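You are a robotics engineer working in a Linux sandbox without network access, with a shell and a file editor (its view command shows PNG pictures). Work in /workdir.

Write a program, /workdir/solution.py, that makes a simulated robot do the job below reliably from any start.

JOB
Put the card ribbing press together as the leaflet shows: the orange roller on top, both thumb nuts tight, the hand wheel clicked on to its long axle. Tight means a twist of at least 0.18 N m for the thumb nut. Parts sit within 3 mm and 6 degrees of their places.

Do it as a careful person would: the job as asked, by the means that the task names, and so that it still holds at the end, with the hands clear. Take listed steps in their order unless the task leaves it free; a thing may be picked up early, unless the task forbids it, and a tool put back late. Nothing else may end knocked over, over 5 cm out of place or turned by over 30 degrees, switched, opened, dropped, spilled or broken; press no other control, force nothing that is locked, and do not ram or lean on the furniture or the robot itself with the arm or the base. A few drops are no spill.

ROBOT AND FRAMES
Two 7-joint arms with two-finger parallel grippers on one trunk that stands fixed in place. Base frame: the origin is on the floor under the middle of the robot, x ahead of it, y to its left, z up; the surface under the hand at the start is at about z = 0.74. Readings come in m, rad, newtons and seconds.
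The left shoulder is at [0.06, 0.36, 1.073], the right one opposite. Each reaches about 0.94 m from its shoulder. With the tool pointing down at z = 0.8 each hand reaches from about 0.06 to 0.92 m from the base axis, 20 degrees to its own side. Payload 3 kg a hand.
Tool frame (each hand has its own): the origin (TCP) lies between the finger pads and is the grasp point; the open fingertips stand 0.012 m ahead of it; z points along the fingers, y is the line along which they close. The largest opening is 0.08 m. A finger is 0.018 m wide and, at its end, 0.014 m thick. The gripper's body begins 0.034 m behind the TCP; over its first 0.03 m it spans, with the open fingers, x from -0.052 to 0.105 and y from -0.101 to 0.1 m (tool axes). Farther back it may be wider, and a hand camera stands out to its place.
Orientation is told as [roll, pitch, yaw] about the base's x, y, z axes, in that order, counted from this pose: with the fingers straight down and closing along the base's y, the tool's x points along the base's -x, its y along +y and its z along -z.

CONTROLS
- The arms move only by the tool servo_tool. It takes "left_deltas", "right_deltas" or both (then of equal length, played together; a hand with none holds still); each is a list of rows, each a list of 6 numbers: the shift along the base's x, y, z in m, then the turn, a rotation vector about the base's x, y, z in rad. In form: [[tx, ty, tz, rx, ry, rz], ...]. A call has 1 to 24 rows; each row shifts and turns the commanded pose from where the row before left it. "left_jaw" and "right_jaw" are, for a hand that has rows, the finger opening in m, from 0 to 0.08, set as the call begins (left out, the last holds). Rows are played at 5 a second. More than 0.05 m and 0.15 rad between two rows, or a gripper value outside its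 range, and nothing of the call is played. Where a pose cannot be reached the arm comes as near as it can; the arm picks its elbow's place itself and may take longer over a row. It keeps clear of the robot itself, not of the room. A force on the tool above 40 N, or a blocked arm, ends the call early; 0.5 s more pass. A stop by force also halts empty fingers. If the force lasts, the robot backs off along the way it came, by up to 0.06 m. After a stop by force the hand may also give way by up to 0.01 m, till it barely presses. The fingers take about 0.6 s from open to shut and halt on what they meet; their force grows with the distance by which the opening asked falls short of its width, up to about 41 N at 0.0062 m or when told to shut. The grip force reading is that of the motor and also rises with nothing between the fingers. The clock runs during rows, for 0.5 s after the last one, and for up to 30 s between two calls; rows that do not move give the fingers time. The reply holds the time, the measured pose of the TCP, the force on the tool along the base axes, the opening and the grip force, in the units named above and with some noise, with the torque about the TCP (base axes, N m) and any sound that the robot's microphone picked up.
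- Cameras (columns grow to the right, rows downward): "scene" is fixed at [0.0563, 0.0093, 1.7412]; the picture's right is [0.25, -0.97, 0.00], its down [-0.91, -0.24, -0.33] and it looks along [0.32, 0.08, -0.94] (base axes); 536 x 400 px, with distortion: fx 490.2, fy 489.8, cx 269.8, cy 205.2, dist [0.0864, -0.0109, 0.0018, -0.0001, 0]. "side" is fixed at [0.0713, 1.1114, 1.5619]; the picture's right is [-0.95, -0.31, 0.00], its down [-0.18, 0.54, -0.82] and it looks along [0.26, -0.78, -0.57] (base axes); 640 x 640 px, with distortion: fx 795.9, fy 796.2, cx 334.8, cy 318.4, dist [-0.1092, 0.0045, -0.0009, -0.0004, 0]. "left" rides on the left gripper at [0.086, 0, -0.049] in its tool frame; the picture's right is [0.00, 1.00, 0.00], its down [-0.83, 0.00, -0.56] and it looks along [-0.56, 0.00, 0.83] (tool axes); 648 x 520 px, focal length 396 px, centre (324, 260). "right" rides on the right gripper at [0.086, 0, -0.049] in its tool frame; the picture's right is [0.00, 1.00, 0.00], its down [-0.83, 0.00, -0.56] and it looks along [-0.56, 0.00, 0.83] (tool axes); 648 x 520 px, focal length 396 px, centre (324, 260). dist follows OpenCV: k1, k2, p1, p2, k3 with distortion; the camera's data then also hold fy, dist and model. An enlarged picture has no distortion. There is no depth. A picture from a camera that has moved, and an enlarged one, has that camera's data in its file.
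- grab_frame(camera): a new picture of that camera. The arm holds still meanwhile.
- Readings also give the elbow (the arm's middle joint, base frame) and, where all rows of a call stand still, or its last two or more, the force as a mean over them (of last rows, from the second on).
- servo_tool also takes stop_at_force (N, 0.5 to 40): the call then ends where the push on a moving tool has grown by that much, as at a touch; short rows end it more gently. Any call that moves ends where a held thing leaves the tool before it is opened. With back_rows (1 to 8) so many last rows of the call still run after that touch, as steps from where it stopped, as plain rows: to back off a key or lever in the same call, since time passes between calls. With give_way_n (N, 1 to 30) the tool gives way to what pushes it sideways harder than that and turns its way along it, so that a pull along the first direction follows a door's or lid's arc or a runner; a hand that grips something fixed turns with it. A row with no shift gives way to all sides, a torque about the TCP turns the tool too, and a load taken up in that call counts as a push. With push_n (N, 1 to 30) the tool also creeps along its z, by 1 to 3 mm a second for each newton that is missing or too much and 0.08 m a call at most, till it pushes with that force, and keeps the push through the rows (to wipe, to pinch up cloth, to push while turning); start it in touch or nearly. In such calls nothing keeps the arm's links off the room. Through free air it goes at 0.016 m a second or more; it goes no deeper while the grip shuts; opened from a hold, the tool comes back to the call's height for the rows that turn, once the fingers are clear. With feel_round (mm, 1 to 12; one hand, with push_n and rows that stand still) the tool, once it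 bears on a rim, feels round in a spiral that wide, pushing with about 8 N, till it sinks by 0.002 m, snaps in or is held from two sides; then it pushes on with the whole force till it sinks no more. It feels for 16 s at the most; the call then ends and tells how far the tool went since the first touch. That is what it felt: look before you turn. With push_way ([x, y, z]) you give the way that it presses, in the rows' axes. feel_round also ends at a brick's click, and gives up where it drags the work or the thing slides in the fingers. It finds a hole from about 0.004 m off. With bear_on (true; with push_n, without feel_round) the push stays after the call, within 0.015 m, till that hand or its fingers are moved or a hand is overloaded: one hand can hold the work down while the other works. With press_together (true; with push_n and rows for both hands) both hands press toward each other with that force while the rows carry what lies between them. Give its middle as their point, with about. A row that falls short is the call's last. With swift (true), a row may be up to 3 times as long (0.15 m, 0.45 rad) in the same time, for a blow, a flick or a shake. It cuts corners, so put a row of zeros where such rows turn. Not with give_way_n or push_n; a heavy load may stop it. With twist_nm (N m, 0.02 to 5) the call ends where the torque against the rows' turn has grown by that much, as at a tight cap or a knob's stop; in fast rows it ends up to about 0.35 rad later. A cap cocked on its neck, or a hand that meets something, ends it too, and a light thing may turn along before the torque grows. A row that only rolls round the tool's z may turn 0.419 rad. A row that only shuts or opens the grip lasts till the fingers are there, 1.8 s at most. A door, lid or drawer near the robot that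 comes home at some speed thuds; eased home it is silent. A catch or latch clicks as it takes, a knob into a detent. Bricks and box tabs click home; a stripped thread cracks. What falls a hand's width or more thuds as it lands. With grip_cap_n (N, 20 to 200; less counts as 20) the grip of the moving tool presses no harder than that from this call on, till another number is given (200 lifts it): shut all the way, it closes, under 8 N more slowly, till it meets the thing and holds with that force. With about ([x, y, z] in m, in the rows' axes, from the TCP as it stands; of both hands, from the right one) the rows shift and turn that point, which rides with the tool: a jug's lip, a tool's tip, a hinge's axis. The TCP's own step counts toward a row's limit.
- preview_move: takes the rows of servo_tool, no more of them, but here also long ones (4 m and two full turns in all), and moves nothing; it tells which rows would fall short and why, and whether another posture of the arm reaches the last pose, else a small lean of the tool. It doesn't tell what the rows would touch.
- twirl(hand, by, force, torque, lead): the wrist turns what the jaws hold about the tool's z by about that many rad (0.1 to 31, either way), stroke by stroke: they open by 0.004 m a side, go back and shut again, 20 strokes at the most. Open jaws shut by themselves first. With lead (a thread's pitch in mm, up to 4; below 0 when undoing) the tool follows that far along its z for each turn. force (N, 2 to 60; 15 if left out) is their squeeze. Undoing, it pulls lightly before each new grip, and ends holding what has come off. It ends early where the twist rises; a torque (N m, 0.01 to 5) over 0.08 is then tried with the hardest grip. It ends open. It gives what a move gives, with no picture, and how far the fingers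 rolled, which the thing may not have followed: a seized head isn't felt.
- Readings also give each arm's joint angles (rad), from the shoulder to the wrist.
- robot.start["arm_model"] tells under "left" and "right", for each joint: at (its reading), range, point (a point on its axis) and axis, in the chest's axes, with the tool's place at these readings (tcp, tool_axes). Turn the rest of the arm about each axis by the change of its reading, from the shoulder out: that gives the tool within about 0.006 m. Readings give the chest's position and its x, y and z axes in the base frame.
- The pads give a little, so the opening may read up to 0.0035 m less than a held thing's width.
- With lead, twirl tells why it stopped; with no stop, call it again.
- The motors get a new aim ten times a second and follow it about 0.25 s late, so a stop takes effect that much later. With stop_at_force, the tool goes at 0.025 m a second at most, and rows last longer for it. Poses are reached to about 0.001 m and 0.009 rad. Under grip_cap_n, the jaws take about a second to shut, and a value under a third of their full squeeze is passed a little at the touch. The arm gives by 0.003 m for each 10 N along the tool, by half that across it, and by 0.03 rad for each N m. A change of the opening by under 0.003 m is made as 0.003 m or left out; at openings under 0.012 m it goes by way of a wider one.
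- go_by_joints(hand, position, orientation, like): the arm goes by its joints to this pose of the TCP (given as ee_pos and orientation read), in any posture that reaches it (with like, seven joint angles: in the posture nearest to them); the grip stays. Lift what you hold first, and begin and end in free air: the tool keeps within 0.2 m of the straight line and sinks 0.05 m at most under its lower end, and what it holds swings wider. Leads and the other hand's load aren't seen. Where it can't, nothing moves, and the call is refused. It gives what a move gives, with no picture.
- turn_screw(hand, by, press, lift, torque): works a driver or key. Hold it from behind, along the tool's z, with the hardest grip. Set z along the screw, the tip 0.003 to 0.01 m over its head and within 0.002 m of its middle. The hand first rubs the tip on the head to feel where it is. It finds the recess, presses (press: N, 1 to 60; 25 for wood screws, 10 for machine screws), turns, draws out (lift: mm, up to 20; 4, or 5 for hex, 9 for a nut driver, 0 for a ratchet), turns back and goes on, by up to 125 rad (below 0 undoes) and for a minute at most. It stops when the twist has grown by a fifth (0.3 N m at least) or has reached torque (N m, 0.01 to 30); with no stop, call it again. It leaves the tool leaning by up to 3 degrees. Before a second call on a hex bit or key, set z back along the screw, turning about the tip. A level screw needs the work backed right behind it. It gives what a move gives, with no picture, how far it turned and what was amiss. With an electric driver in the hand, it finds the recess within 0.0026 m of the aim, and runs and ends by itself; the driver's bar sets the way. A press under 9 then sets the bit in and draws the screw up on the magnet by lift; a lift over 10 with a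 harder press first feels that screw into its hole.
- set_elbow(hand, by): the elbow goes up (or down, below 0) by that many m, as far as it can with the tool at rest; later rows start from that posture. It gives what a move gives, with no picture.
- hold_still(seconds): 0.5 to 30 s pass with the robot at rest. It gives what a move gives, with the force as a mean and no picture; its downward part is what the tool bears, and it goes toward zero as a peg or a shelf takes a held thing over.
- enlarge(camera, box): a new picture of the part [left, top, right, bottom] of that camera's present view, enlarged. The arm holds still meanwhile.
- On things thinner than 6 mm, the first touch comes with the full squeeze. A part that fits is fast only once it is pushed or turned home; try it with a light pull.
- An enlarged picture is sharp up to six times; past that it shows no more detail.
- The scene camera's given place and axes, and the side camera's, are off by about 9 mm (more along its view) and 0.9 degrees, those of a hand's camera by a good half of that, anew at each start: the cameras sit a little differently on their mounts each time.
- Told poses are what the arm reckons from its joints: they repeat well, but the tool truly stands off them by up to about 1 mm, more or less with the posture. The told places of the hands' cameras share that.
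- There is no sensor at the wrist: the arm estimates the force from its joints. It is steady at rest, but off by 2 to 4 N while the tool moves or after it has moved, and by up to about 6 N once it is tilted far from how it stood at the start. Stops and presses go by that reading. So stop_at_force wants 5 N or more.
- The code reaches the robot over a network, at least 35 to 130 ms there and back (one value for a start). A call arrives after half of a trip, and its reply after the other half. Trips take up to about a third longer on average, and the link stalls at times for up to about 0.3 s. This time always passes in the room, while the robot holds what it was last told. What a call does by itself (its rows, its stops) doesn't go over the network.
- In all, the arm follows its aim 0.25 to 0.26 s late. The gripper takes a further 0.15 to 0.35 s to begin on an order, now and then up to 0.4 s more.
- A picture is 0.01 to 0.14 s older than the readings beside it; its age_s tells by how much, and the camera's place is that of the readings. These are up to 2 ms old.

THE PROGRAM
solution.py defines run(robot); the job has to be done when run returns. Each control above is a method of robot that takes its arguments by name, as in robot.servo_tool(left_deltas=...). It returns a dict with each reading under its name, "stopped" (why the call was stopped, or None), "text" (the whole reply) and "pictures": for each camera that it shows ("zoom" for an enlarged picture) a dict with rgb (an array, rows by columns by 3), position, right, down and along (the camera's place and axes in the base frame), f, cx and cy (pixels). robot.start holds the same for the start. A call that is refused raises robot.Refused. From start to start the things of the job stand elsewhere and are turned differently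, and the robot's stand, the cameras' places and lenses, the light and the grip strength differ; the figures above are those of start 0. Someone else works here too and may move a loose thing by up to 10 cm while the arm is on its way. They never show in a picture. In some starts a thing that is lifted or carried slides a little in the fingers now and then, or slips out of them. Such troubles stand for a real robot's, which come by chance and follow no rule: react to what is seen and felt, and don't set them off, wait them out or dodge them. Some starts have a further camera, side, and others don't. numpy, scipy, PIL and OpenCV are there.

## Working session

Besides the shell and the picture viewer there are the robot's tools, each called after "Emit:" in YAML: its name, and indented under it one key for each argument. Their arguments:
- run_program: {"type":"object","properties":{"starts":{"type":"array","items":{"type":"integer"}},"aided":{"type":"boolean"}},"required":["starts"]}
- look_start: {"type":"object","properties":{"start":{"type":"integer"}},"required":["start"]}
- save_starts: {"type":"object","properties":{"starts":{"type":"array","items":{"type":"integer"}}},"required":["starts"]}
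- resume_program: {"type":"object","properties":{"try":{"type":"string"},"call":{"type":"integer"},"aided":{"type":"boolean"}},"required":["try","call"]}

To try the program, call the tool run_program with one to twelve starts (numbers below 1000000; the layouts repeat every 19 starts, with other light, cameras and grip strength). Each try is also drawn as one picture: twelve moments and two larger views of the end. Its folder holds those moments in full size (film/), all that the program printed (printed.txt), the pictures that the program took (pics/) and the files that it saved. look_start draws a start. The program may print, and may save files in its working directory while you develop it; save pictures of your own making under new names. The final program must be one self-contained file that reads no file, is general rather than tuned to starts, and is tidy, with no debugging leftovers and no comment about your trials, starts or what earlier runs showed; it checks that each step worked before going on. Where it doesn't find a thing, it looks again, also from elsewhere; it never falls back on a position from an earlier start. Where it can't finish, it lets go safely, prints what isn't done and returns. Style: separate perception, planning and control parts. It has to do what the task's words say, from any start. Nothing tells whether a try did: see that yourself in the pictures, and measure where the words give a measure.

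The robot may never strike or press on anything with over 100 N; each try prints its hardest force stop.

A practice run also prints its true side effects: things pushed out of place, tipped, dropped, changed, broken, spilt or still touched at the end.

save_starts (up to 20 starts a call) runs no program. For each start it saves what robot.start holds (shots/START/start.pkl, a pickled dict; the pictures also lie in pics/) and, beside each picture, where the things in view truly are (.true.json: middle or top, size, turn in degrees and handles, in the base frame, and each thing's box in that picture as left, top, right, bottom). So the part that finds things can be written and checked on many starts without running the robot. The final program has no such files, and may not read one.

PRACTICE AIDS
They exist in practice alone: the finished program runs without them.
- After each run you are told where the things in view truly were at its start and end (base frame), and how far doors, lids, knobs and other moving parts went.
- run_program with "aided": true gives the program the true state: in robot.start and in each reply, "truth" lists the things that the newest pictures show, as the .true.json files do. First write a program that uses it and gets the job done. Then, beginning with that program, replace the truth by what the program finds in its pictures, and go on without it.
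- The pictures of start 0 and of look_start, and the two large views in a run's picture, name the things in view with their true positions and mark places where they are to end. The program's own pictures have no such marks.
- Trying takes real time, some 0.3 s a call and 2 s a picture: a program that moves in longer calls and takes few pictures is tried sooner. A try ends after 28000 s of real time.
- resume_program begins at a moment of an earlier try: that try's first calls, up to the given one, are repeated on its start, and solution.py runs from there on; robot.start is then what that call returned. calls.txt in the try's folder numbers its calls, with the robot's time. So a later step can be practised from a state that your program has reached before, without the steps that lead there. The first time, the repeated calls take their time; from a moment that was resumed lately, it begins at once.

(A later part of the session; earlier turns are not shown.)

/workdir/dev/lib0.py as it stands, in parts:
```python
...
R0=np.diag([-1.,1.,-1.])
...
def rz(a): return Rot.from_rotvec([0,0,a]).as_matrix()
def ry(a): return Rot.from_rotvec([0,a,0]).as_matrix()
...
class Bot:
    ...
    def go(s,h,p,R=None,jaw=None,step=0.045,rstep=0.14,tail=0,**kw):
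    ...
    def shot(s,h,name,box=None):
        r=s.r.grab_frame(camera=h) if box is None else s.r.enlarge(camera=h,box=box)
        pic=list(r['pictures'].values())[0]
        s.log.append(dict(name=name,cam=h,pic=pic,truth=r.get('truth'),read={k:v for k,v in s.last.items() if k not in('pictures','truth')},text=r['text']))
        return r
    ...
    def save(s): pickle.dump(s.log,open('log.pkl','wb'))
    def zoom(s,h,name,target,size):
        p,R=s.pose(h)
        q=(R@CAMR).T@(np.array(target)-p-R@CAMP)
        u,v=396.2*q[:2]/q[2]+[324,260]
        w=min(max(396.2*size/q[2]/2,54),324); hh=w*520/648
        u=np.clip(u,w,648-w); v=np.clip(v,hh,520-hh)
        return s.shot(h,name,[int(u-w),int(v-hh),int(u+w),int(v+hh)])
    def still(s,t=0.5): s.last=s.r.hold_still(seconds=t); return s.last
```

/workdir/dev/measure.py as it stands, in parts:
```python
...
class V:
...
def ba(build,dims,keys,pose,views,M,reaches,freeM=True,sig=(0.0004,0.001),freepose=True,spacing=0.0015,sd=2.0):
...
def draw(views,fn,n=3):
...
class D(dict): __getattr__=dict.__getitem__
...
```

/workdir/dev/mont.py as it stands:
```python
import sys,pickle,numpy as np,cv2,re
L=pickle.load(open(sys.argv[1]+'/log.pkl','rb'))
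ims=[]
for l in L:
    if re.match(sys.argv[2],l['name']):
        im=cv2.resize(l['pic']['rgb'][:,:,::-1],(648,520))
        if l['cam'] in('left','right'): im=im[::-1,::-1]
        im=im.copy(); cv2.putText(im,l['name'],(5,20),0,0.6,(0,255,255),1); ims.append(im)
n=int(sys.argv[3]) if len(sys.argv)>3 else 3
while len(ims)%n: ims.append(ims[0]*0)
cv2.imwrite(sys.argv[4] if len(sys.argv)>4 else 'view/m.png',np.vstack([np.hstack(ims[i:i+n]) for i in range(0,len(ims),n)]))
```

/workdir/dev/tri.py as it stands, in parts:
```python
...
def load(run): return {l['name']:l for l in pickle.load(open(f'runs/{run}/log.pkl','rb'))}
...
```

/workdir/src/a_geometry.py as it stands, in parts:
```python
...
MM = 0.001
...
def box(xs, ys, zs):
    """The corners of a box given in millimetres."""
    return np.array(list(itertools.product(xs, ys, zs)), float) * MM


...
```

View /workdir/view/m.png

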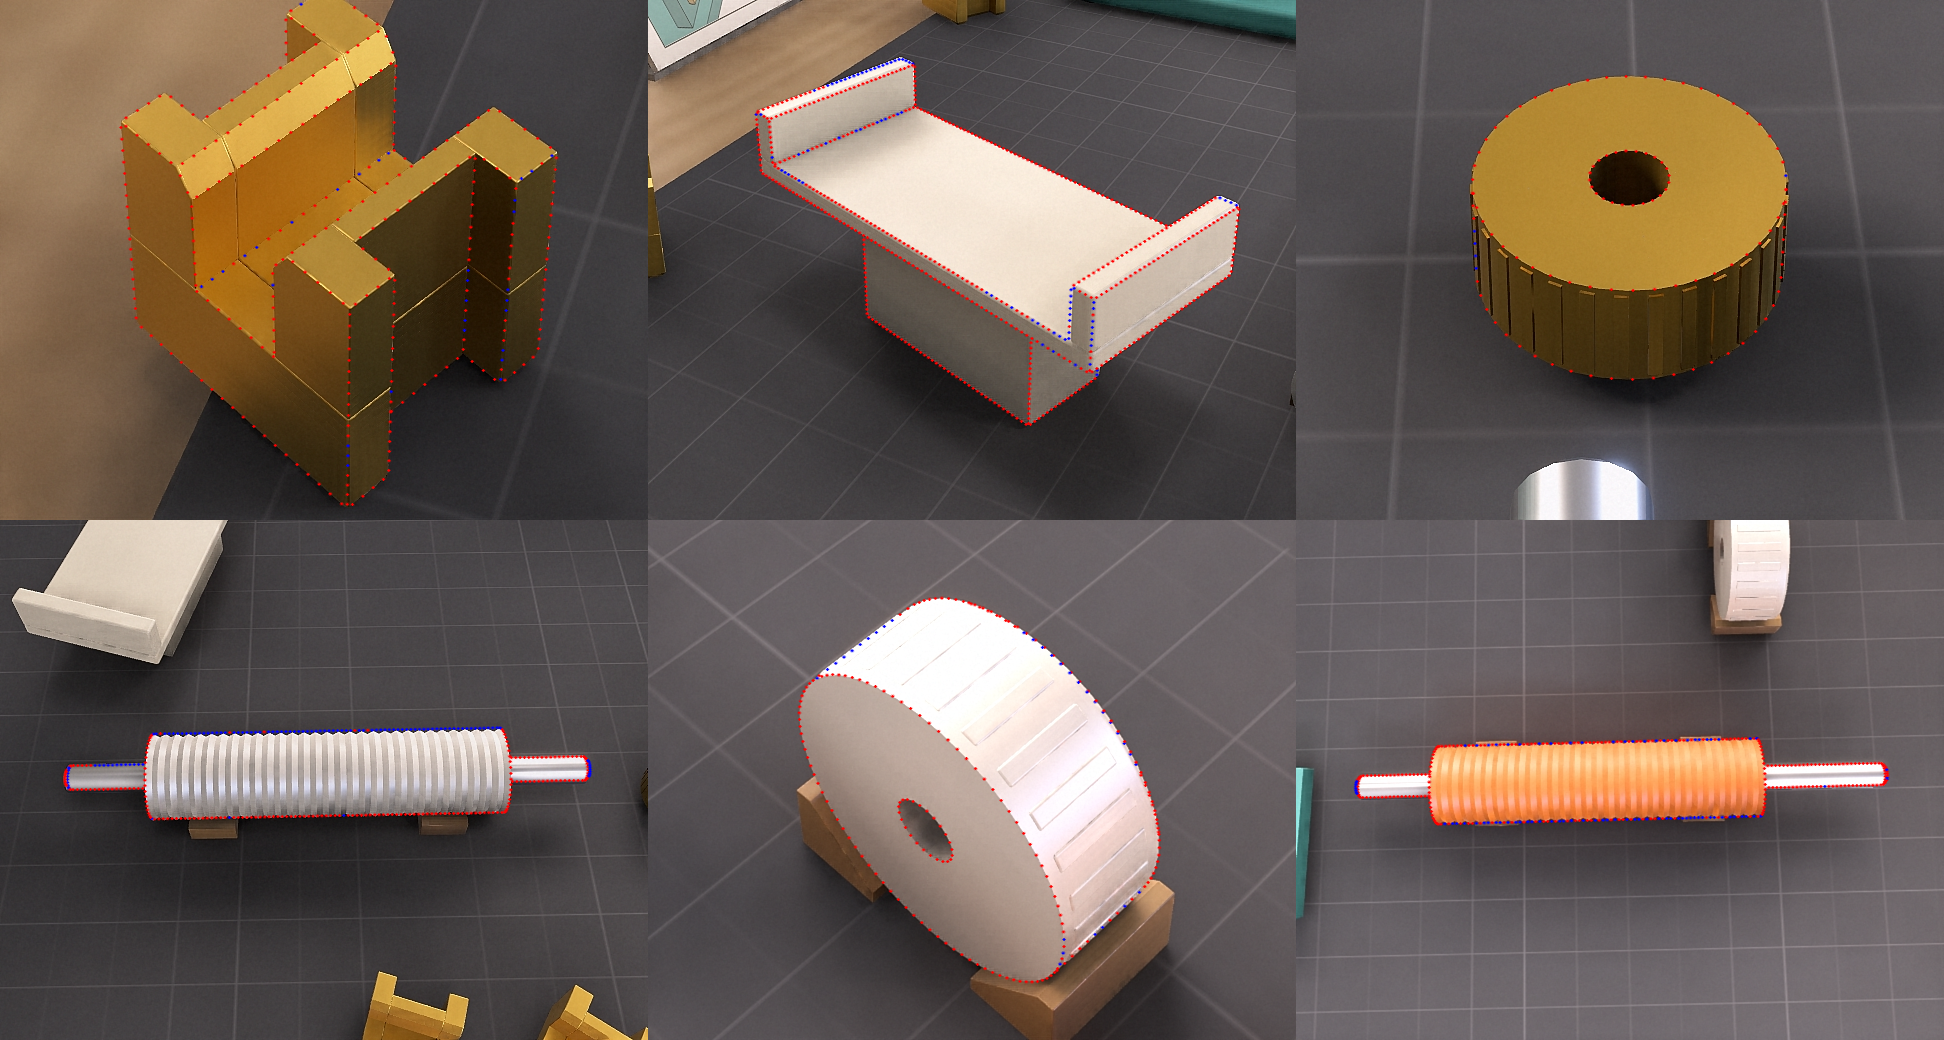

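```bash
cd /workdir
cat > dev/measure3.py <<'E'
from measure2 import *
def prism(xz,ys): return np.array([(x,y,z) for x,z in xz for y in ys],float)*MM
def fingers(d,op):
    d=D(d)
    def prof(w): return [(s*x,z) for s in(1,-1) for x,z in((w,d.z0),(w,d.z1-d.ca),(w-d.cb,d.z1-d.cc),(w-d.cd,d.z1))]
    S=[prism(prof(d.w),(d.g,d.pt)),prism(prof(d.w2),(d.pt,d.ft))]
    for s in(1,-1):
        S.append(np.vstack([prism([(0,d.z0),(s*d.w,d.z0),(0,d.zc),(s*d.w,d.zc)],(d.g,)),prism([(s*d.gw,d.z0),(s*d.w,d.z0),(s*d.gw,d.zc-d.gw),(s*d.w,d.zc-d.gw)],(d.y0,))]))
        tip=[(s*d.w,d.z1-d.ca),(s*(d.w-d.cb),d.z1-d.cc),(s*(d.w-d.cd),d.z1)]
        S.append(np.vstack([prism([(0,d.z1),(0,d.zc),(s*d.w,d.zc)]+tip,(d.g,)),prism([(s*d.gw,d.z1),(s*d.gw,d.zc+d.gw),(s*d.w,d.zc+d.gw)]+tip,(d.y0,))]))
    S.append(np.vstack([box((-d.w2,d.w2),(d.s0,d.s1),(d.z0,)),box((-10.5,10.5),(d.s2,d.s3),(-23,))]))
    S=[s+[0,op/2,0] for s in S]
    return S+[s*[1,-1,1] for s in S],[]
GD=dict(w=8.7,w2=9.0,z0=-6,z1=12,ca=4,cb=1.2,cc=1.2,cd=4,g=1.5,pt=9.5,ft=14,zc=3,gw=2.5,y0=0,s0=7.5,s1=14,s2=18,s3=25)
if __name__=='__main__':
    L=load('004_start0'); M=pickle.load(open('dev/M1.pkl','rb'))
    out=[]
    for names in (['fing0.08','fingL','fingR'],['fing0.03','fingM']):
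        v=[V(L[n],'hand') for n in names]; op=v[0].read['left_opening']; print(op)
        b=lambda d:fingers(d,op)
        pose,_=ba(b,GD,[],np.eye(4),v,M,[20,12,8],freeM=False,sig=(1e-6,1e-6),spacing=0.0006)
        pose,d=ba(b,GD,list(GD),pose,v,M,[10,6,4,3,2],freeM=False,sig=(1e-6,1e-6),spacing=0.0006,sd=0.3)
        out+=v[1:]
    draw(out,'view/m.png',3)
E
OMP_NUM_THREADS=1 python3 dev/measure3.py
```

```text
0.0801
rms [1.04 1.25 1.43]
pose [-0.34  0.22  0.89] [-0.93 -1.05 -1.24]
rms [0.29 0.24 0.31]
pose [0.06 0.74 1.1 ] [-0.   -0.04 -0.11]
{'w': 8.55, 'w2': 8.6, 'z0': -5.65, 'z1': 11.71, 'ca': 3.76, 'cb': 1.21, 'cc': 1.39, 'cd': 4.0, 'g': 1.68, 'pt': 9.36, 'ft': 13.92, 'zc': 3.14, 'gw': 2.28, 'y0': 0.26, 's0': 7.85, 's1': 14.04, 's2': 17.7, 's3': 25.02}
0.0301
rms [1.21 1.49]
pose [-2.82 -1.31  2.69] [-0.25 -1.49 -0.21]
rms [0.23 0.28]
pose [-3.39 -1.59  3.48] [-0.01  0.57 -0.03]
{'w': 8.65, 'w2': 8.71, 'z0': -5.78, 'z1': 11.79, 'ca': 3.77, 'cb': 1.16, 'cc': 1.35, 'cd': 4.04, 'g': 1.39, 'pt': 9.29, 'ft': 14.19, 'zc': 3.12, 'gw': 2.24, 'y0': -0.15, 's0': 8.02, 's1': 14.12, 's2': 17.66, 's3': 25.12}
```

View /workdir/view/m.png

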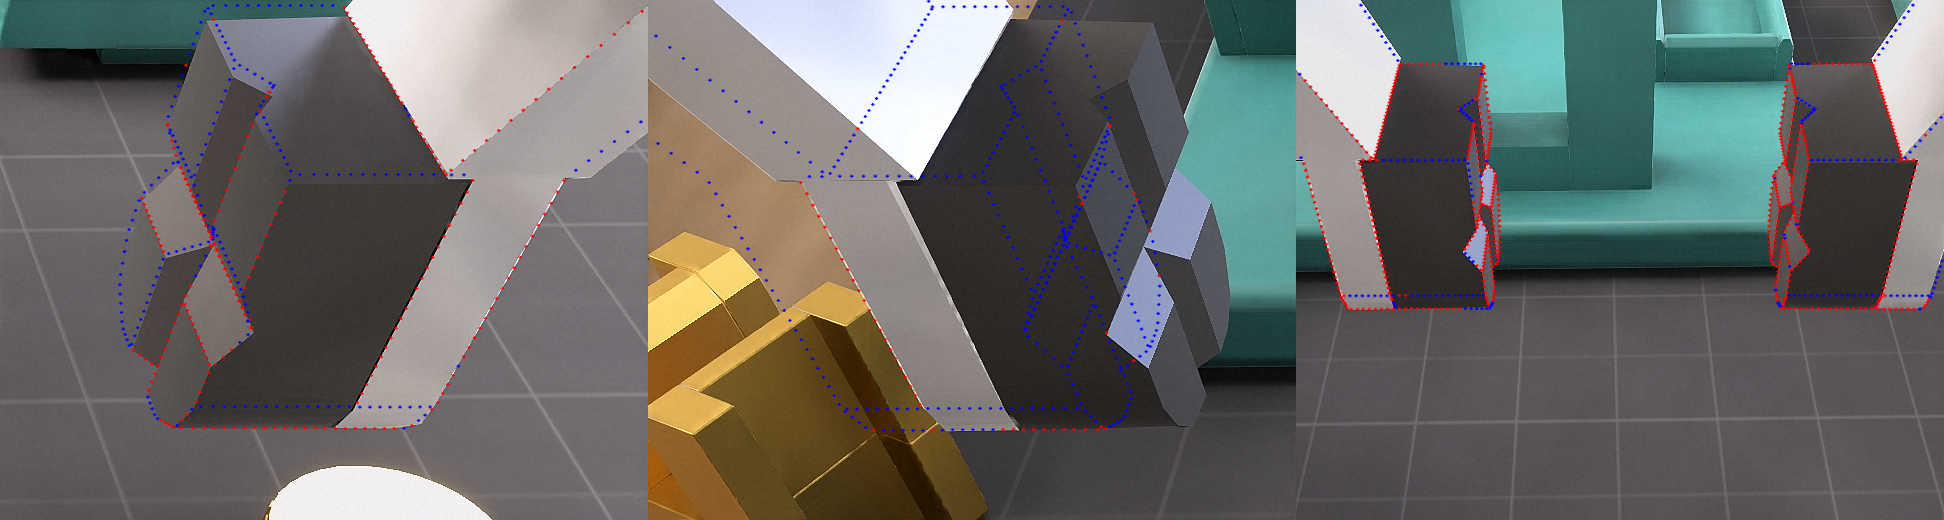

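```bash
cd /workdir; python3 - <<'E'
import cv2,numpy as np
ims=[cv2.imread(f)[360:520] for f in ['runs/002_start0/pics/000_left.png','runs/003_start0/pics/000_left.png','runs/004_start0/pics/000_left.png','shots/0/pics/000_left.png']]
for im in ims: print(cv2.phaseCorrelate(ims[0][:,:200,1].astype(float),im[:,:200,1].astype(float)))
ims+=[cv2.imread(f'shots/{s}/pics/000_left.png')[360:520] for s in range(1,9)]
cv2.imwrite('view/m.png',np.vstack([np.hstack(ims[i:i+2]) for i in range(0,12,2)]))
E
```

```text
((0.0, 0.0), 1.0)
((0.0, 0.0), 1.0)
((0.0, 0.0), 1.0)
((0.0, 0.0), 1.0)
```

View /workdir/view/m.png

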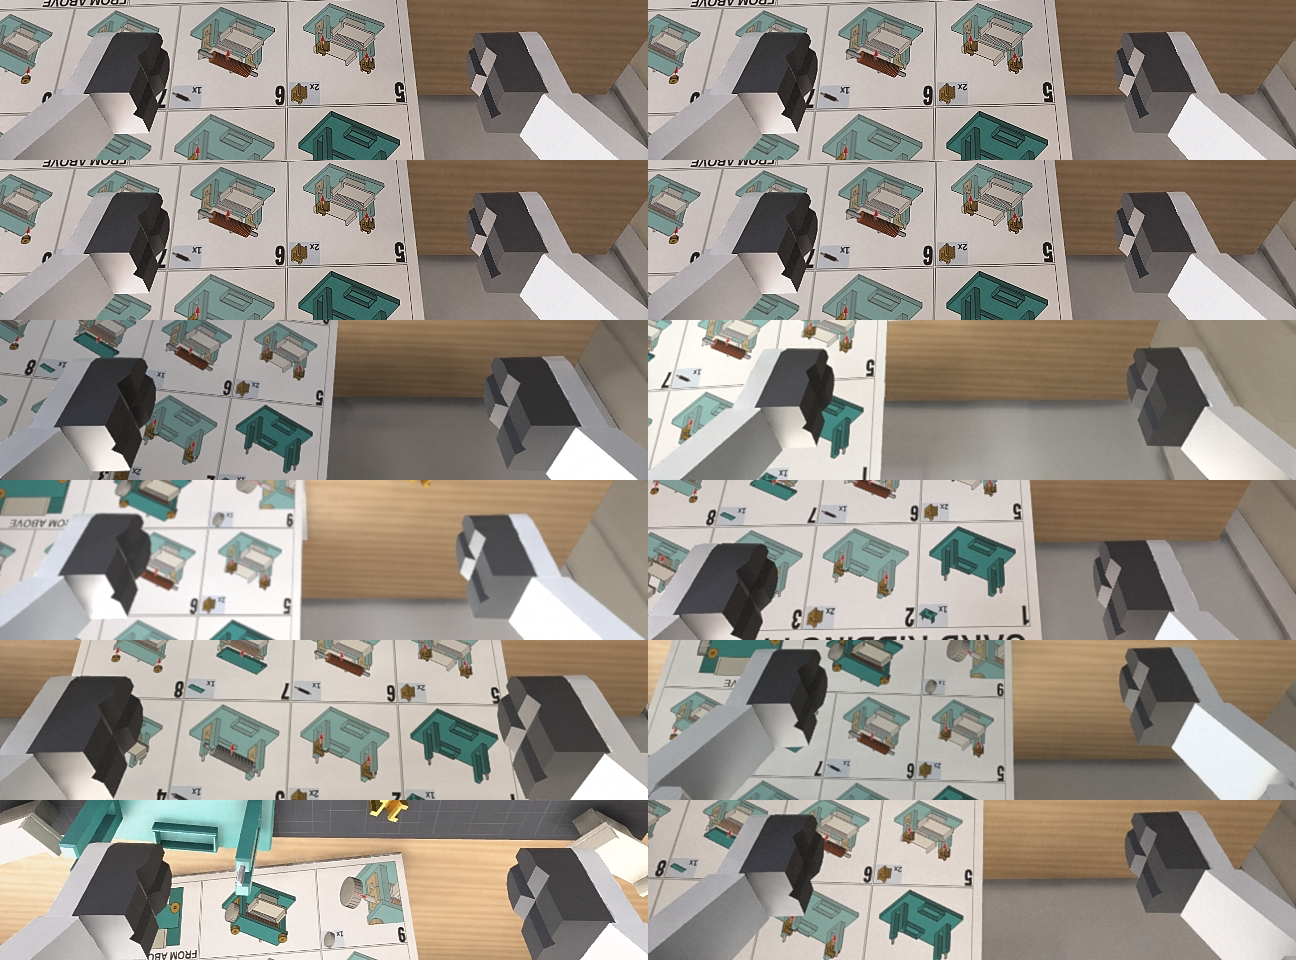

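```bash
cd /workdir; python3 - <<'E'
import pickle,numpy as np
M=pickle.load(open('dev/M1.pkl','rb')); M['left']=np.array([ 1.55,-1.64,-5.73,-4.56,0.91,1.23])/1000; pickle.dump(M,open('dev/M1.pkl','wb'))
E
sed -i 's/pose,d=ba(b,GD,list(GD),pose,v,M,\[10,6,4,3,2\],freeM=False,sig=(1e-6,1e-6),spacing=0.0006,sd=0.3)/pose,d=ba(b,GD,list(GD),pose,v,M,[14,10,6,4,3,2],freeM=False,sig=(1e-6,1e-6),spacing=0.0006,sd=1)/; s/s2=18,s3=25/s2=17,s3=24.5/' dev/measure3.py; OMP_NUM_THREADS=1 python3 dev/measure3.py
```

```text
0.0801
rms [0.79 1.27 1.25]
pose [ 0.18  0.01 -0.13] [ 0.04 -0.9   0.06]
rms [0.22 0.29 0.27]
pose [ 0.92  0.01 -0.66] [ 0.01 -0.07  0.03]
{'w': 8.71, 'w2': 8.73, 'z0': -5.68, 'z1': 11.75, 'ca': 3.4, 'cb': 1.28, 'cc': 1.3, 'cd': 4.23, 'g': 1.18, 'pt': 8.97, 'ft': 13.88, 'zc': 3.07, 'gw': 2.23, 'y0': -0.42, 's0': 8.08, 's1': 15.02, 's2': 16.47, 's3': 24.72}
0.0301
rms [0.95 0.99]
pose [ 0.32  0.01 -0.16] [ 0.12 -1.29 -0.08]
rms [0.23 0.27]
pose [ 2.    0.02 -1.3 ] [-0.   -0.03  0.02]
{'w': 8.61, 'w2': 8.67, 'z0': -5.63, 'z1': 11.62, 'ca': 3.65, 'cb': 0.88, 'cc': 1.58, 'cd': 4.25, 'g': 1.23, 'pt': 9.02, 'ft': 13.83, 'zc': 3.05, 'gw': 2.2, 'y0': -0.32, 's0': 7.82, 's1': 14.89, 's2': 16.47, 's3': 24.77}
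```

View /workdir/view/m.png

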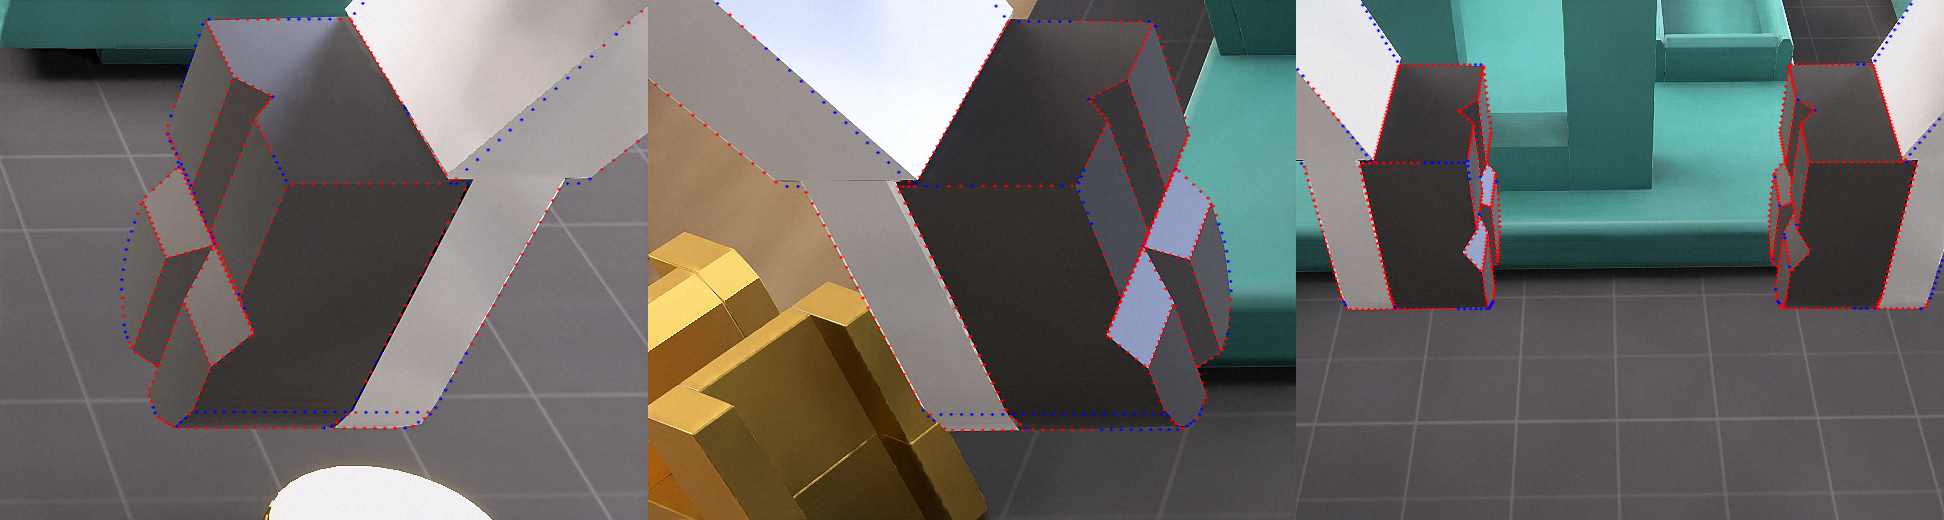

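```bash
cd /workdir
cat dev/lib0.py > solution.py; cat >> solution.py <<'E'
def run(robot):
    b=Bot(robot)
    def P(tag,h='left'): r=b.last; print(tag,r['time'],r[h+'_ee_pos'],r[h+'_orientation'],r[h+'_wrist_force'],r['stopped'])
    def Q(tag,h='left'): r=b.last; print(tag,r['time'],r[h+'_ee_pos'],r[h+'_joint angles'],r[h+'_elbow'])
    def rows(rs,**k): b.last=robot.servo_tool(left_deltas=rs,**k)
    b.go('right',[0.4,-0.55,1.1])
    b.go('left',[0.5,0.3,0.9],R0); P('a')
    for i in range(3): b.still(0.5); P('still')
    for i in range(2): rows([[0]*6]); P('zero')
    for i in range(5): rows([[0.0002,0,0,0,0,0]]); P('+.2x')
    for i in range(5): rows([[-0.0002,0.0002,0,0,0,0]]); P('-.2x+.2y')
    for i in range(4): rows([[0,0,0,0.002,0.002,0.002]]); P('rot')
    for i in range(4): rows([[0,0,0,-0.002,-0.002,-0.002]]); P('-rot')
    b.go('left',[0.48,0.3,0.79],R0,jaw=0,tail=4); P('low')
    rows([[0,0,-0.002,0,0,0]]*20,stop_at_force=6); P('touch'); print(b.last['text'][:200], b.last['text'][-300:])
    rows([[0]*6]*3); P('zero')
    rows([[0,0,0.01,0,0,0]]); P('up10')
    rows([[0,0,-0.005,0,0,0]]*5,stop_at_force=8); P('touch')
    rows([[0]*6]*3); P('zero')
    rows([[0]*6]*8,push_n=10); P('push')
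    rows([[0]*6]*3); P('zero')
    rows([[0,0,0.01,0,0,0]]); P('up10')
    b.go('left',[0.48,0.3,0.9],R0); Q('q')
    for x in (0.40,0.38,0.36,0.34,0.32,0.30): b.go('left',[x,0.36,0.88],R0); Q('near')
    b.go('left',[0.55,0.3,0.95],R0); Q('back')
    b.last=robot.set_elbow(hand='left',by=0.3); Q('elbow')
    b.go('left',[0.32,0.36,0.88],R0); b.go('left',[0.55,0.3,0.95],R0); Q('back')
    b.last=robot.go_by_joints(hand='left',position=[0.55,0.3,0.95],orientation=[0,0,0],like=[0.12,0,0,2.4,0,0.75,0.12]); Q('joints')
    b.go('left',[0.55,0.0,0.95],R0); Q('far')
    for y in (-0.15,-0.22,-0.26,-0.3): b.go('left',[0.55,y,0.88],R0); Q('far')
    b.go('left',[0.5,0.3,1.1],R0); b.go('left',[0.25,0.75,1.1],rz(1.0)@R0); Q('park')
    b.go('right',[0.5,0.0,1.0],rz(1.)@R0);b.go('right',[0.277,0.354,0.85],rz(1.)@R0); Q('cross','right')
    b.shot('side','side'); b.save()
E
```

```text
(no output)
```

Emit:
run_program:
  starts: [0]
  aided: true

```text
start 0: the program ran to its end; ended at 81 s after 56 calls; force stops 0; side effects: none; picture: runs/005_start0/film.png
truly, at the start (base frame, m): press frame middle [0.484, 0.109, 0.802], turned -89.0 degrees; bearing block middle [0.569, 0.462, 0.763], turned 138.0 degrees; bearing block middle [0.277, 0.354, 0.763], turned 74.0 degrees; bearing block middle [0.582, 0.235, 0.763], turned -116.0 degrees; bearing block middle [0.272, 0.304, 0.763], turned 57.0 degrees; ribbed roller middle [0.364, 0.376, 0.765], turned 0.0 degrees; ribbed roller middle [0.374, -0.173, 0.765], turned 6.0 degrees; feed platform middle [0.456, 0.443, 0.777], turned -16.0 degrees; feed platform middle [0.586, -0.174, 0.777], turned 17.0 degrees; top plate middle [0.352, 0.037, 0.756], turned 89.0 degrees; thumb nut middle [0.362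, 0.251, 0.755], turned 39.0 degrees; thumb nut middle [0.277, 0.097, 0.755], turned -109.0 degrees; hand wheel middle [0.46, -0.222, 0.776], turned -92.0 degrees; black project board middle [0.424, 0.107, 0.751], turned -89.0 degrees; ribbing press leaflet middle [0.765, 0.145, 0.873], turned -87.0 degrees; folded teal t-shirt middle [0.595, -0.482, 0.771], turned -89.0 degrees
truly, at the end (base frame, m): press frame middle [0.484, 0.109, 0.802], turned -89.0 degrees; bearing block middle [0.569, 0.462, 0.763], turned 138.0 degrees; bearing block middle [0.277, 0.354, 0.763], turned 74.0 degrees; bearing block middle [0.582, 0.235, 0.763], turned -116.0 degrees; bearing block middle [0.272, 0.304, 0.763], turned 57.0 degrees; ribbed roller middle [0.364, 0.376, 0.765], turned 1.0 degrees; feed platform middle [0.456, 0.443, 0.777], turned -16.0 degrees; feed platform middle [0.586, -0.174, 0.777], turned 17.0 degrees; top plate middle [0.352, 0.037, 0.756], turned 89.0 degrees; thumb nut middle [0.362, 0.251, 0.755], turned 39.0 degrees; thumb nut middle [0.277, 0.097, 0.755], turned -109.0 degrees; black project board middle [0.424, 0.107, 0.751], turned -89.0 degrees
 0.2993, 0.7605] [0.0, -0.001, 0.0] [-0.5, -0.5, -0.5] stopped in row 4 (left hand): the force on the tool changed by as much as was asked; the commanded pose now lies on the row's line, as far along as the tool got
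zero 34.5 [0.48, 0.2993, 0.7604] [0.0, -0.003, 0.0] [-0.5, -0.5, -0.5] None
push 36.7 [0.48, 0.2993, 0.7604] [0.0, -0.001, 0.0] [-3.9, 0.2, 10.2] None
zero 37.9 [0.48, 0.2993, 0.7604] [0.0, -0.001, 0.0] [-3.7, 0.3, 10.2] None
up10 38.7 [0.4798, 0.2996, 0.7666] [0.0, -0.003, 0.0] [0.1, -0.4, -0.2] None
q 39.9 [0.4802, 0.3007, 0.8997] [0.059, -0.049, 0.082, 2.646, 0.014, 0.545, 0.131] [0.1261, 0.349, 1.3929]
near 41.1 [0.3999, 0.3595, 0.8807] [0.0, -0.216, 0.002, 2.915, 0.01, 0.442, -0.01] [0.0731, 0.3599, 1.3989]
near 41.9 [0.3807, 0.3602, 0.8792] [-0.009, -0.269, 0.01, 2.972, -0.007, 0.442, 0.009] [0.056, 0.3592, 1.4001]
near 43.1 [0.3598, 0.3594, 0.8804] [-0.276, -0.358, 0.368, 3.033, 0.293, 0.457, -0.194] [0.0313, 0.321, 1.3959]
near 44.3 [0.3393, 0.3612, 0.8796] [-0.757, -0.625, 1.049, 3.035, 0.939, 0.681, -0.616] [-0.001, 0.204, 1.3531]
near 45.4 [0.3208, 0.3589, 0.8804] [-0.949, -1.29, 1.419, 3.032, 1.382, 1.307, -0.838] [-0.048, 0.068, 1.172]
near 46.3 [0.3187, 0.3599, 0.88] [-0.979, -1.59, 1.508, 3.03, 1.503, 1.597, -0.871] [-0.048, 0.052, 1.0721]
back 48.1 [0.5503, 0.2998, 0.9514] [-1.566, -1.36, 1.433, 2.272, 1.318, 1.541, -0.709] [0.1401, 0.0531, 1.15]
elbow 50.5 [0.5505, 0.2999, 0.9502] [-1.583, -0.133, 1.707, 2.388, 0.194, 0.745, -0.017] [0.1421, 0.3079, 1.3849]
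back 55.4 [0.5504, 0.2992, 0.9505] [-1.567, -1.351, 1.436, 2.269, 1.309, 1.536, -0.696] [0.141, 0.054, 1.1532]
joints 58.9 [0.5501, 0.3002, 0.9501] [0.045, 0.016, 0.077, 2.395, 0.002, 0.73, 0.117] [0.147, 0.35, 1.3879]
far 60.9 [0.5495, -0.0005, 0.9502] [0.429, 0.325, 0.218, 1.969, -0.098, 0.86, 0.703] [0.214, 0.2701, 1.3471]
far 62.3 [0.5507, -0.1495, 0.8796] [0.63, 0.719, 0.215, 1.531, -0.178, 0.915, 0.906] [0.2668, 0.1872, 1.258]
far 63.4 [0.5498, -0.2197, 0.8806] [0.731, 0.902, 0.209, 1.201, -0.187, 1.059, 0.958] [0.27, 0.1479, 1.2061]
far 64.3 [0.5499, -0.261, 0.8793] [0.799, 1.072, 0.202, 0.894, -0.19, 1.192, 0.962] [0.2679, 0.1218, 1.153]
far 65.3 [0.5494, -0.2834, 0.8797] [0.873, 1.314, 0.183, 0.443, -0.178, 1.386, 0.946] [0.2581, 0.101, 1.075]
park 72.4 [0.2495, 0.7508, 1.1006] [-0.328, -0.487, -0.707, 2.363, -0.332, 1.185, 0.157] [-0.0451, 0.3808, 1.3821]
cross 80.7 [0.2774, 0.3554, 0.8503] [0.841, 1.012, 0.649, 1.264, -0.63, 1.065, 0.565] [0.2243, -0.1013, 1.185]
```

```bash
cd /workdir; head -60 runs/005_start0/printed.txt
```

```text
a 4.6 [0.4997, 0.3003, 0.8997] [0.0, 0.0, 0.002] [-2.3, 0.5, -0.9] None
still 5.7 [0.4999, 0.3001, 0.8998] [0.0, 0.0, 0.002] [-1.6, 0.0, -1.1] None
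still 6.8 [0.4999, 0.3001, 0.8998] [0.0, 0.0, 0.002] [-1.6, 0.2, -1.0] None
still 7.9 [0.4999, 0.3001, 0.8998] [0.0, 0.0, 0.002] [-1.6, 0.0, -1.1] None
zero 8.7 [0.4999, 0.3001, 0.8998] [0.0, 0.0, 0.002] [-1.7, 0.1, -0.9] None
zero 9.5 [0.4999, 0.3001, 0.8998] [0.0, 0.0, 0.002] [-1.5, 0.0, -1.1] None
+.2x 10.2 [0.5004, 0.3005, 0.9] [0.0, 0.0, 0.002] [-1.8, 0.0, -0.5] None
+.2x 11.1 [0.5004, 0.3003, 0.9001] [0.0, 0.0, 0.002] [-1.6, 0.0, -0.5] None
+.2x 11.9 [0.5004, 0.3003, 0.9] [0.0, 0.0, 0.002] [-1.7, 0.1, -0.7] None
+.2x 12.7 [0.5012, 0.3005, 0.9001] [0.0, 0.0, 0.002] [-1.4, -0.2, -0.4] None
+.2x 13.5 [0.5012, 0.3005, 0.9001] [0.0, 0.0, 0.002] [-1.4, -0.2, -0.5] None
-.2x+.2y 14.3 [0.5013, 0.3004, 0.9001] [0.0, 0.0, 0.002] [-1.4, -0.2, -0.5] None
-.2x+.2y 15.1 [0.5013, 0.3005, 0.9001] [0.0, 0.0, 0.002] [-1.4, -0.2, -0.4] None
-.2x+.2y 15.9 [0.5007, 0.3011, 0.9] [0.0, 0.0, 0.002] [-1.3, -0.6, -1.3] None
-.2x+.2y 16.7 [0.5007, 0.3009, 0.8998] [0.0, 0.0, 0.002] [-1.7, -0.3, -1.4] None
-.2x+.2y 17.5 [0.5007, 0.3009, 0.8998] [0.0, 0.0, 0.002] [-1.8, -0.4, -1.4] None
rot 18.3 [0.5007, 0.3009, 0.8998] [0.0, 0.0, 0.002] [-1.6, -0.3, -1.3] None
rot 19.1 [0.5007, 0.3009, 0.8998] [0.0, 0.0, 0.002] [-1.6, -0.4, -1.3] None
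rot 19.9 [0.5005, 0.3015, 0.8999] [0.009, 0.002, 0.002] [-1.4, -0.6, -0.4] None
rot 20.7 [0.5003, 0.3013, 0.8997] [0.007, 0.009, 0.009] [-1.8, -0.6, 0.2] None
-rot 21.5 [0.5004, 0.3012, 0.8998] [0.007, 0.009, 0.007] [-1.7, -0.6, 0.0] None
-rot 22.3 [0.5004, 0.3012, 0.8998] [0.007, 0.009, 0.007] [-1.7, -0.6, 0.1] None
-rot 23.1 [0.5007, 0.3012, 0.8999] [0.002, 0.0, 0.002] [-1.8, -0.3, -0.2] None
-rot 23.9 [0.5002, 0.3013, 0.8999] [0.002, 0.0, 0.002] [-1.8, 0.1, -0.1] None
low 25.9 [0.48, 0.3002, 0.79] [0.0, -0.003, 0.0] [-1.4, 0.0, 0.4] None
touch 29.9 [0.4799, 0.2995, 0.7603] [0.0, -0.003, 0.0] [-1.5, -1.3, -0.8] stopped in row 17 (left hand): the force on the tool changed by as much as was asked; the commanded pose now lies on the row's line, as far along as the tool got
time: 29.9
left_ee_pos: [0.4799, 0.2995, 0.7603]
left_orientation: [0.0, -0.003, 0.0]
left_wrist_force: [-1.5, -1.3, -0.8]
left_ft_torque: [0.05, -0.17, 0.08]
left_opening: 0.0
left_grasp_force: 28.9
  the tool's z of: [4.712, -2.793]
chest position: [-0.0001, 0.0002, 1.073]
chest axes: [[1.0, 0.0, 0.0], [0.0, 1.0, 0.0], [0.0, 0.0, 1.0]]
stopped in row 17 (left hand): the force on the tool changed by as much as was asked; the commanded pose now lies on the row's line, as far along as the tool got
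zero 31.1 [0.4799, 0.2995, 0.7603] [0.0, -0.003, 0.0] [-1.3, -1.3, -0.9] None
up10 31.9 [0.48, 0.2996, 0.77] [0.0, -0.003, 0.0] [-0.5, -1.7, -1.1] None
touch 33.3 [0.4799, 0.2993, 0.7605] [0.0, -0.001, 0.0] [-0.5, -0.5, -0.5] stopped in row 4 (left hand): the force on the tool changed by as much as was asked; the commanded pose now lies on the row's line, as far along as the tool got
zero 34.5 [0.48, 0.2993, 0.7604] [0.0, -0.003, 0.0] [-0.5, -0.5, -0.5] None
push 36.7 [0.48, 0.2993, 0.7604] [0.0, -0.001, 0.0] [-3.9, 0.2, 10.2] None
zero 37.9 [0.48, 0.2993, 0.7604] [0.0, -0.001, 0.0] [-3.7, 0.3, 10.2] None
up10 38.7 [0.4798, 0.2996, 0.7666] [0.0, -0.003, 0.0] [0.1, -0.4, -0.2] None
q 39.9 [0.4802, 0.3007, 0.8997] [0.059, -0.049, 0.082, 2.646, 0.014, 0.545, 0.131] [0.1261, 0.349, 1.3929]
near 41.1 [0.3999, 0.3595, 0.8807] [0.0, -0.216, 0.002, 2.915, 0.01, 0.442, -0.01] [0.0731, 0.3599, 1.3989]
near 41.9 [0.3807, 0.3602, 0.8792] [-0.009, -0.269, 0.01, 2.972, -0.007, 0.442, 0.009] [0.056, 0.3592, 1.4001]
near 43.1 [0.3598, 0.3594, 0.8804] [-0.276, -0.358, 0.368, 3.033, 0.293, 0.457, -0.194] [0.0313, 0.321, 1.3959]
near 44.3 [0.3393, 0.3612, 0.8796] [-0.757, -0.625, 1.049, 3.035, 0.939, 0.681, -0.616] [-0.001, 0.204, 1.3531]
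near 45.4 [0.3208, 0.3589, 0.8804] [-0.949, -1.29, 1.419, 3.032, 1.382, 1.307, -0.838] [-0.048, 0.068, 1.172]
near 46.3 [0.3187, 0.3599, 0.88] [-0.979, -1.59, 1.508, 3.03, 1.503, 1.597, -0.871] [-0.048, 0.052, 1.0721]
back 48.1 [0.5503, 0.2998, 0.9514] [-1.566, -1.36, 1.433, 2.272, 1.318, 1.541, -0.709] [0.1401, 0.0531, 1.15]
elbow 50.5 [0.5505, 0.2999, 0.9502] [-1.583, -0.133, 1.707, 2.388, 0.194, 0.745, -0.017] [0.1421, 0.3079, 1.3849]
back 55.4 [0.5504, 0.2992, 0.9505] [-1.567, -1.351, 1.436, 2.269, 1.309, 1.536, -0.696] [0.141, 0.054, 1.1532]
joints 58.9 [0.5501, 0.3002, 0.9501] [0.045, 0.016, 0.077, 2.395, 0.002, 0.73, 0.117] [0.147, 0.35, 1.3879]
far 60.9 [0.5495, -0.0005, 0.9502] [0.429, 0.325, 0.218, 1.969, -0.098, 0.86, 0.703] [0.214, 0.2701, 1.3471]
far 62.3 [0.5507, -0.1495, 0.8796] [0.63, 0.719, 0.215, 1.531, -0.178, 0.915, 0.906] [0.2668, 0.1872, 1.258]
far 63.4 [0.5498, -0.2197, 0.8806] [0.731, 0.902, 0.209, 1.201, -0.187, 1.059, 0.958] [0.27, 0.1479, 1.2061]
far 64.3 [0.5499, -0.261, 0.8793] [0.799, 1.072, 0.202, 0.894, -0.19, 1.192, 0.962] [0.2679, 0.1218, 1.153]
far 65.3 [0.5494, -0.2834, 0.8797] [0.873, 1.314, 0.183, 0.443, -0.178, 1.386, 0.946] [0.2581, 0.101, 1.075]
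```

```bash
cd /workdir
cat dev/lib0.py > solution.py; cat >> solution.py <<'E'
def run(robot):
    b=Bot(robot)
    T={}
    def note(r):
        for t in r.get('truth') or []: T[(t['name'],round(t['centre'][0],2),round(t['centre'][1],2))]=t
    note(robot.start)
    for h in('left','right'):
        p,R=b.pose(h); b.go(h,[p[0],p[1],1.15])
    for h,y in(('left',0.22),('right',-0.22)): b.go(h,[0.40,y,1.25],ry(np.radians(12))@R0)
    b.still(1)
    for h in('left','right'):
        note(b.shot(h,'A_'+h))
        b.shot(h,'FL_'+h,[0,335,230,520]); b.shot(h,'FR_'+h,[418,335,648,520])
    c=[t for t in T.values() if 'board' in t['name']][0]['centre']
    for h,y in(('left',0.22),('right',-0.22))[::1 if c[1]>0 else -1]: b.go(h,[max(c[0]-0.04,0.4),c[1]+y,1.22],ry(np.radians(14))@R0,jaw=0.04)
    b.still(1)
    for h in('left','right'): note(b.shot(h,'C_'+h)); b.shot(h,'FM_'+h,[124,199,524,520])
    seen=[]
    for k,t in sorted(T.items()):
        if t['name'].split()[-1] in('block','platform','wheel','frame','roller','nut','plate') and all(np.linalg.norm(np.subtract(t['centre'],s))>0.02 for s in seen):
            seen.append(t['centre'])
            h='left' if t['centre'][1]>c[1] else 'right'
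            b.zoom(h,'Z_'+t['name'].split()[-1],t['centre'],max(t['size'])*1.3+0.07); b.log[-1]['thing']=t
    b.log[0]['things']=list(T.values())
    b.save()
E
```

```text
(no output)
```

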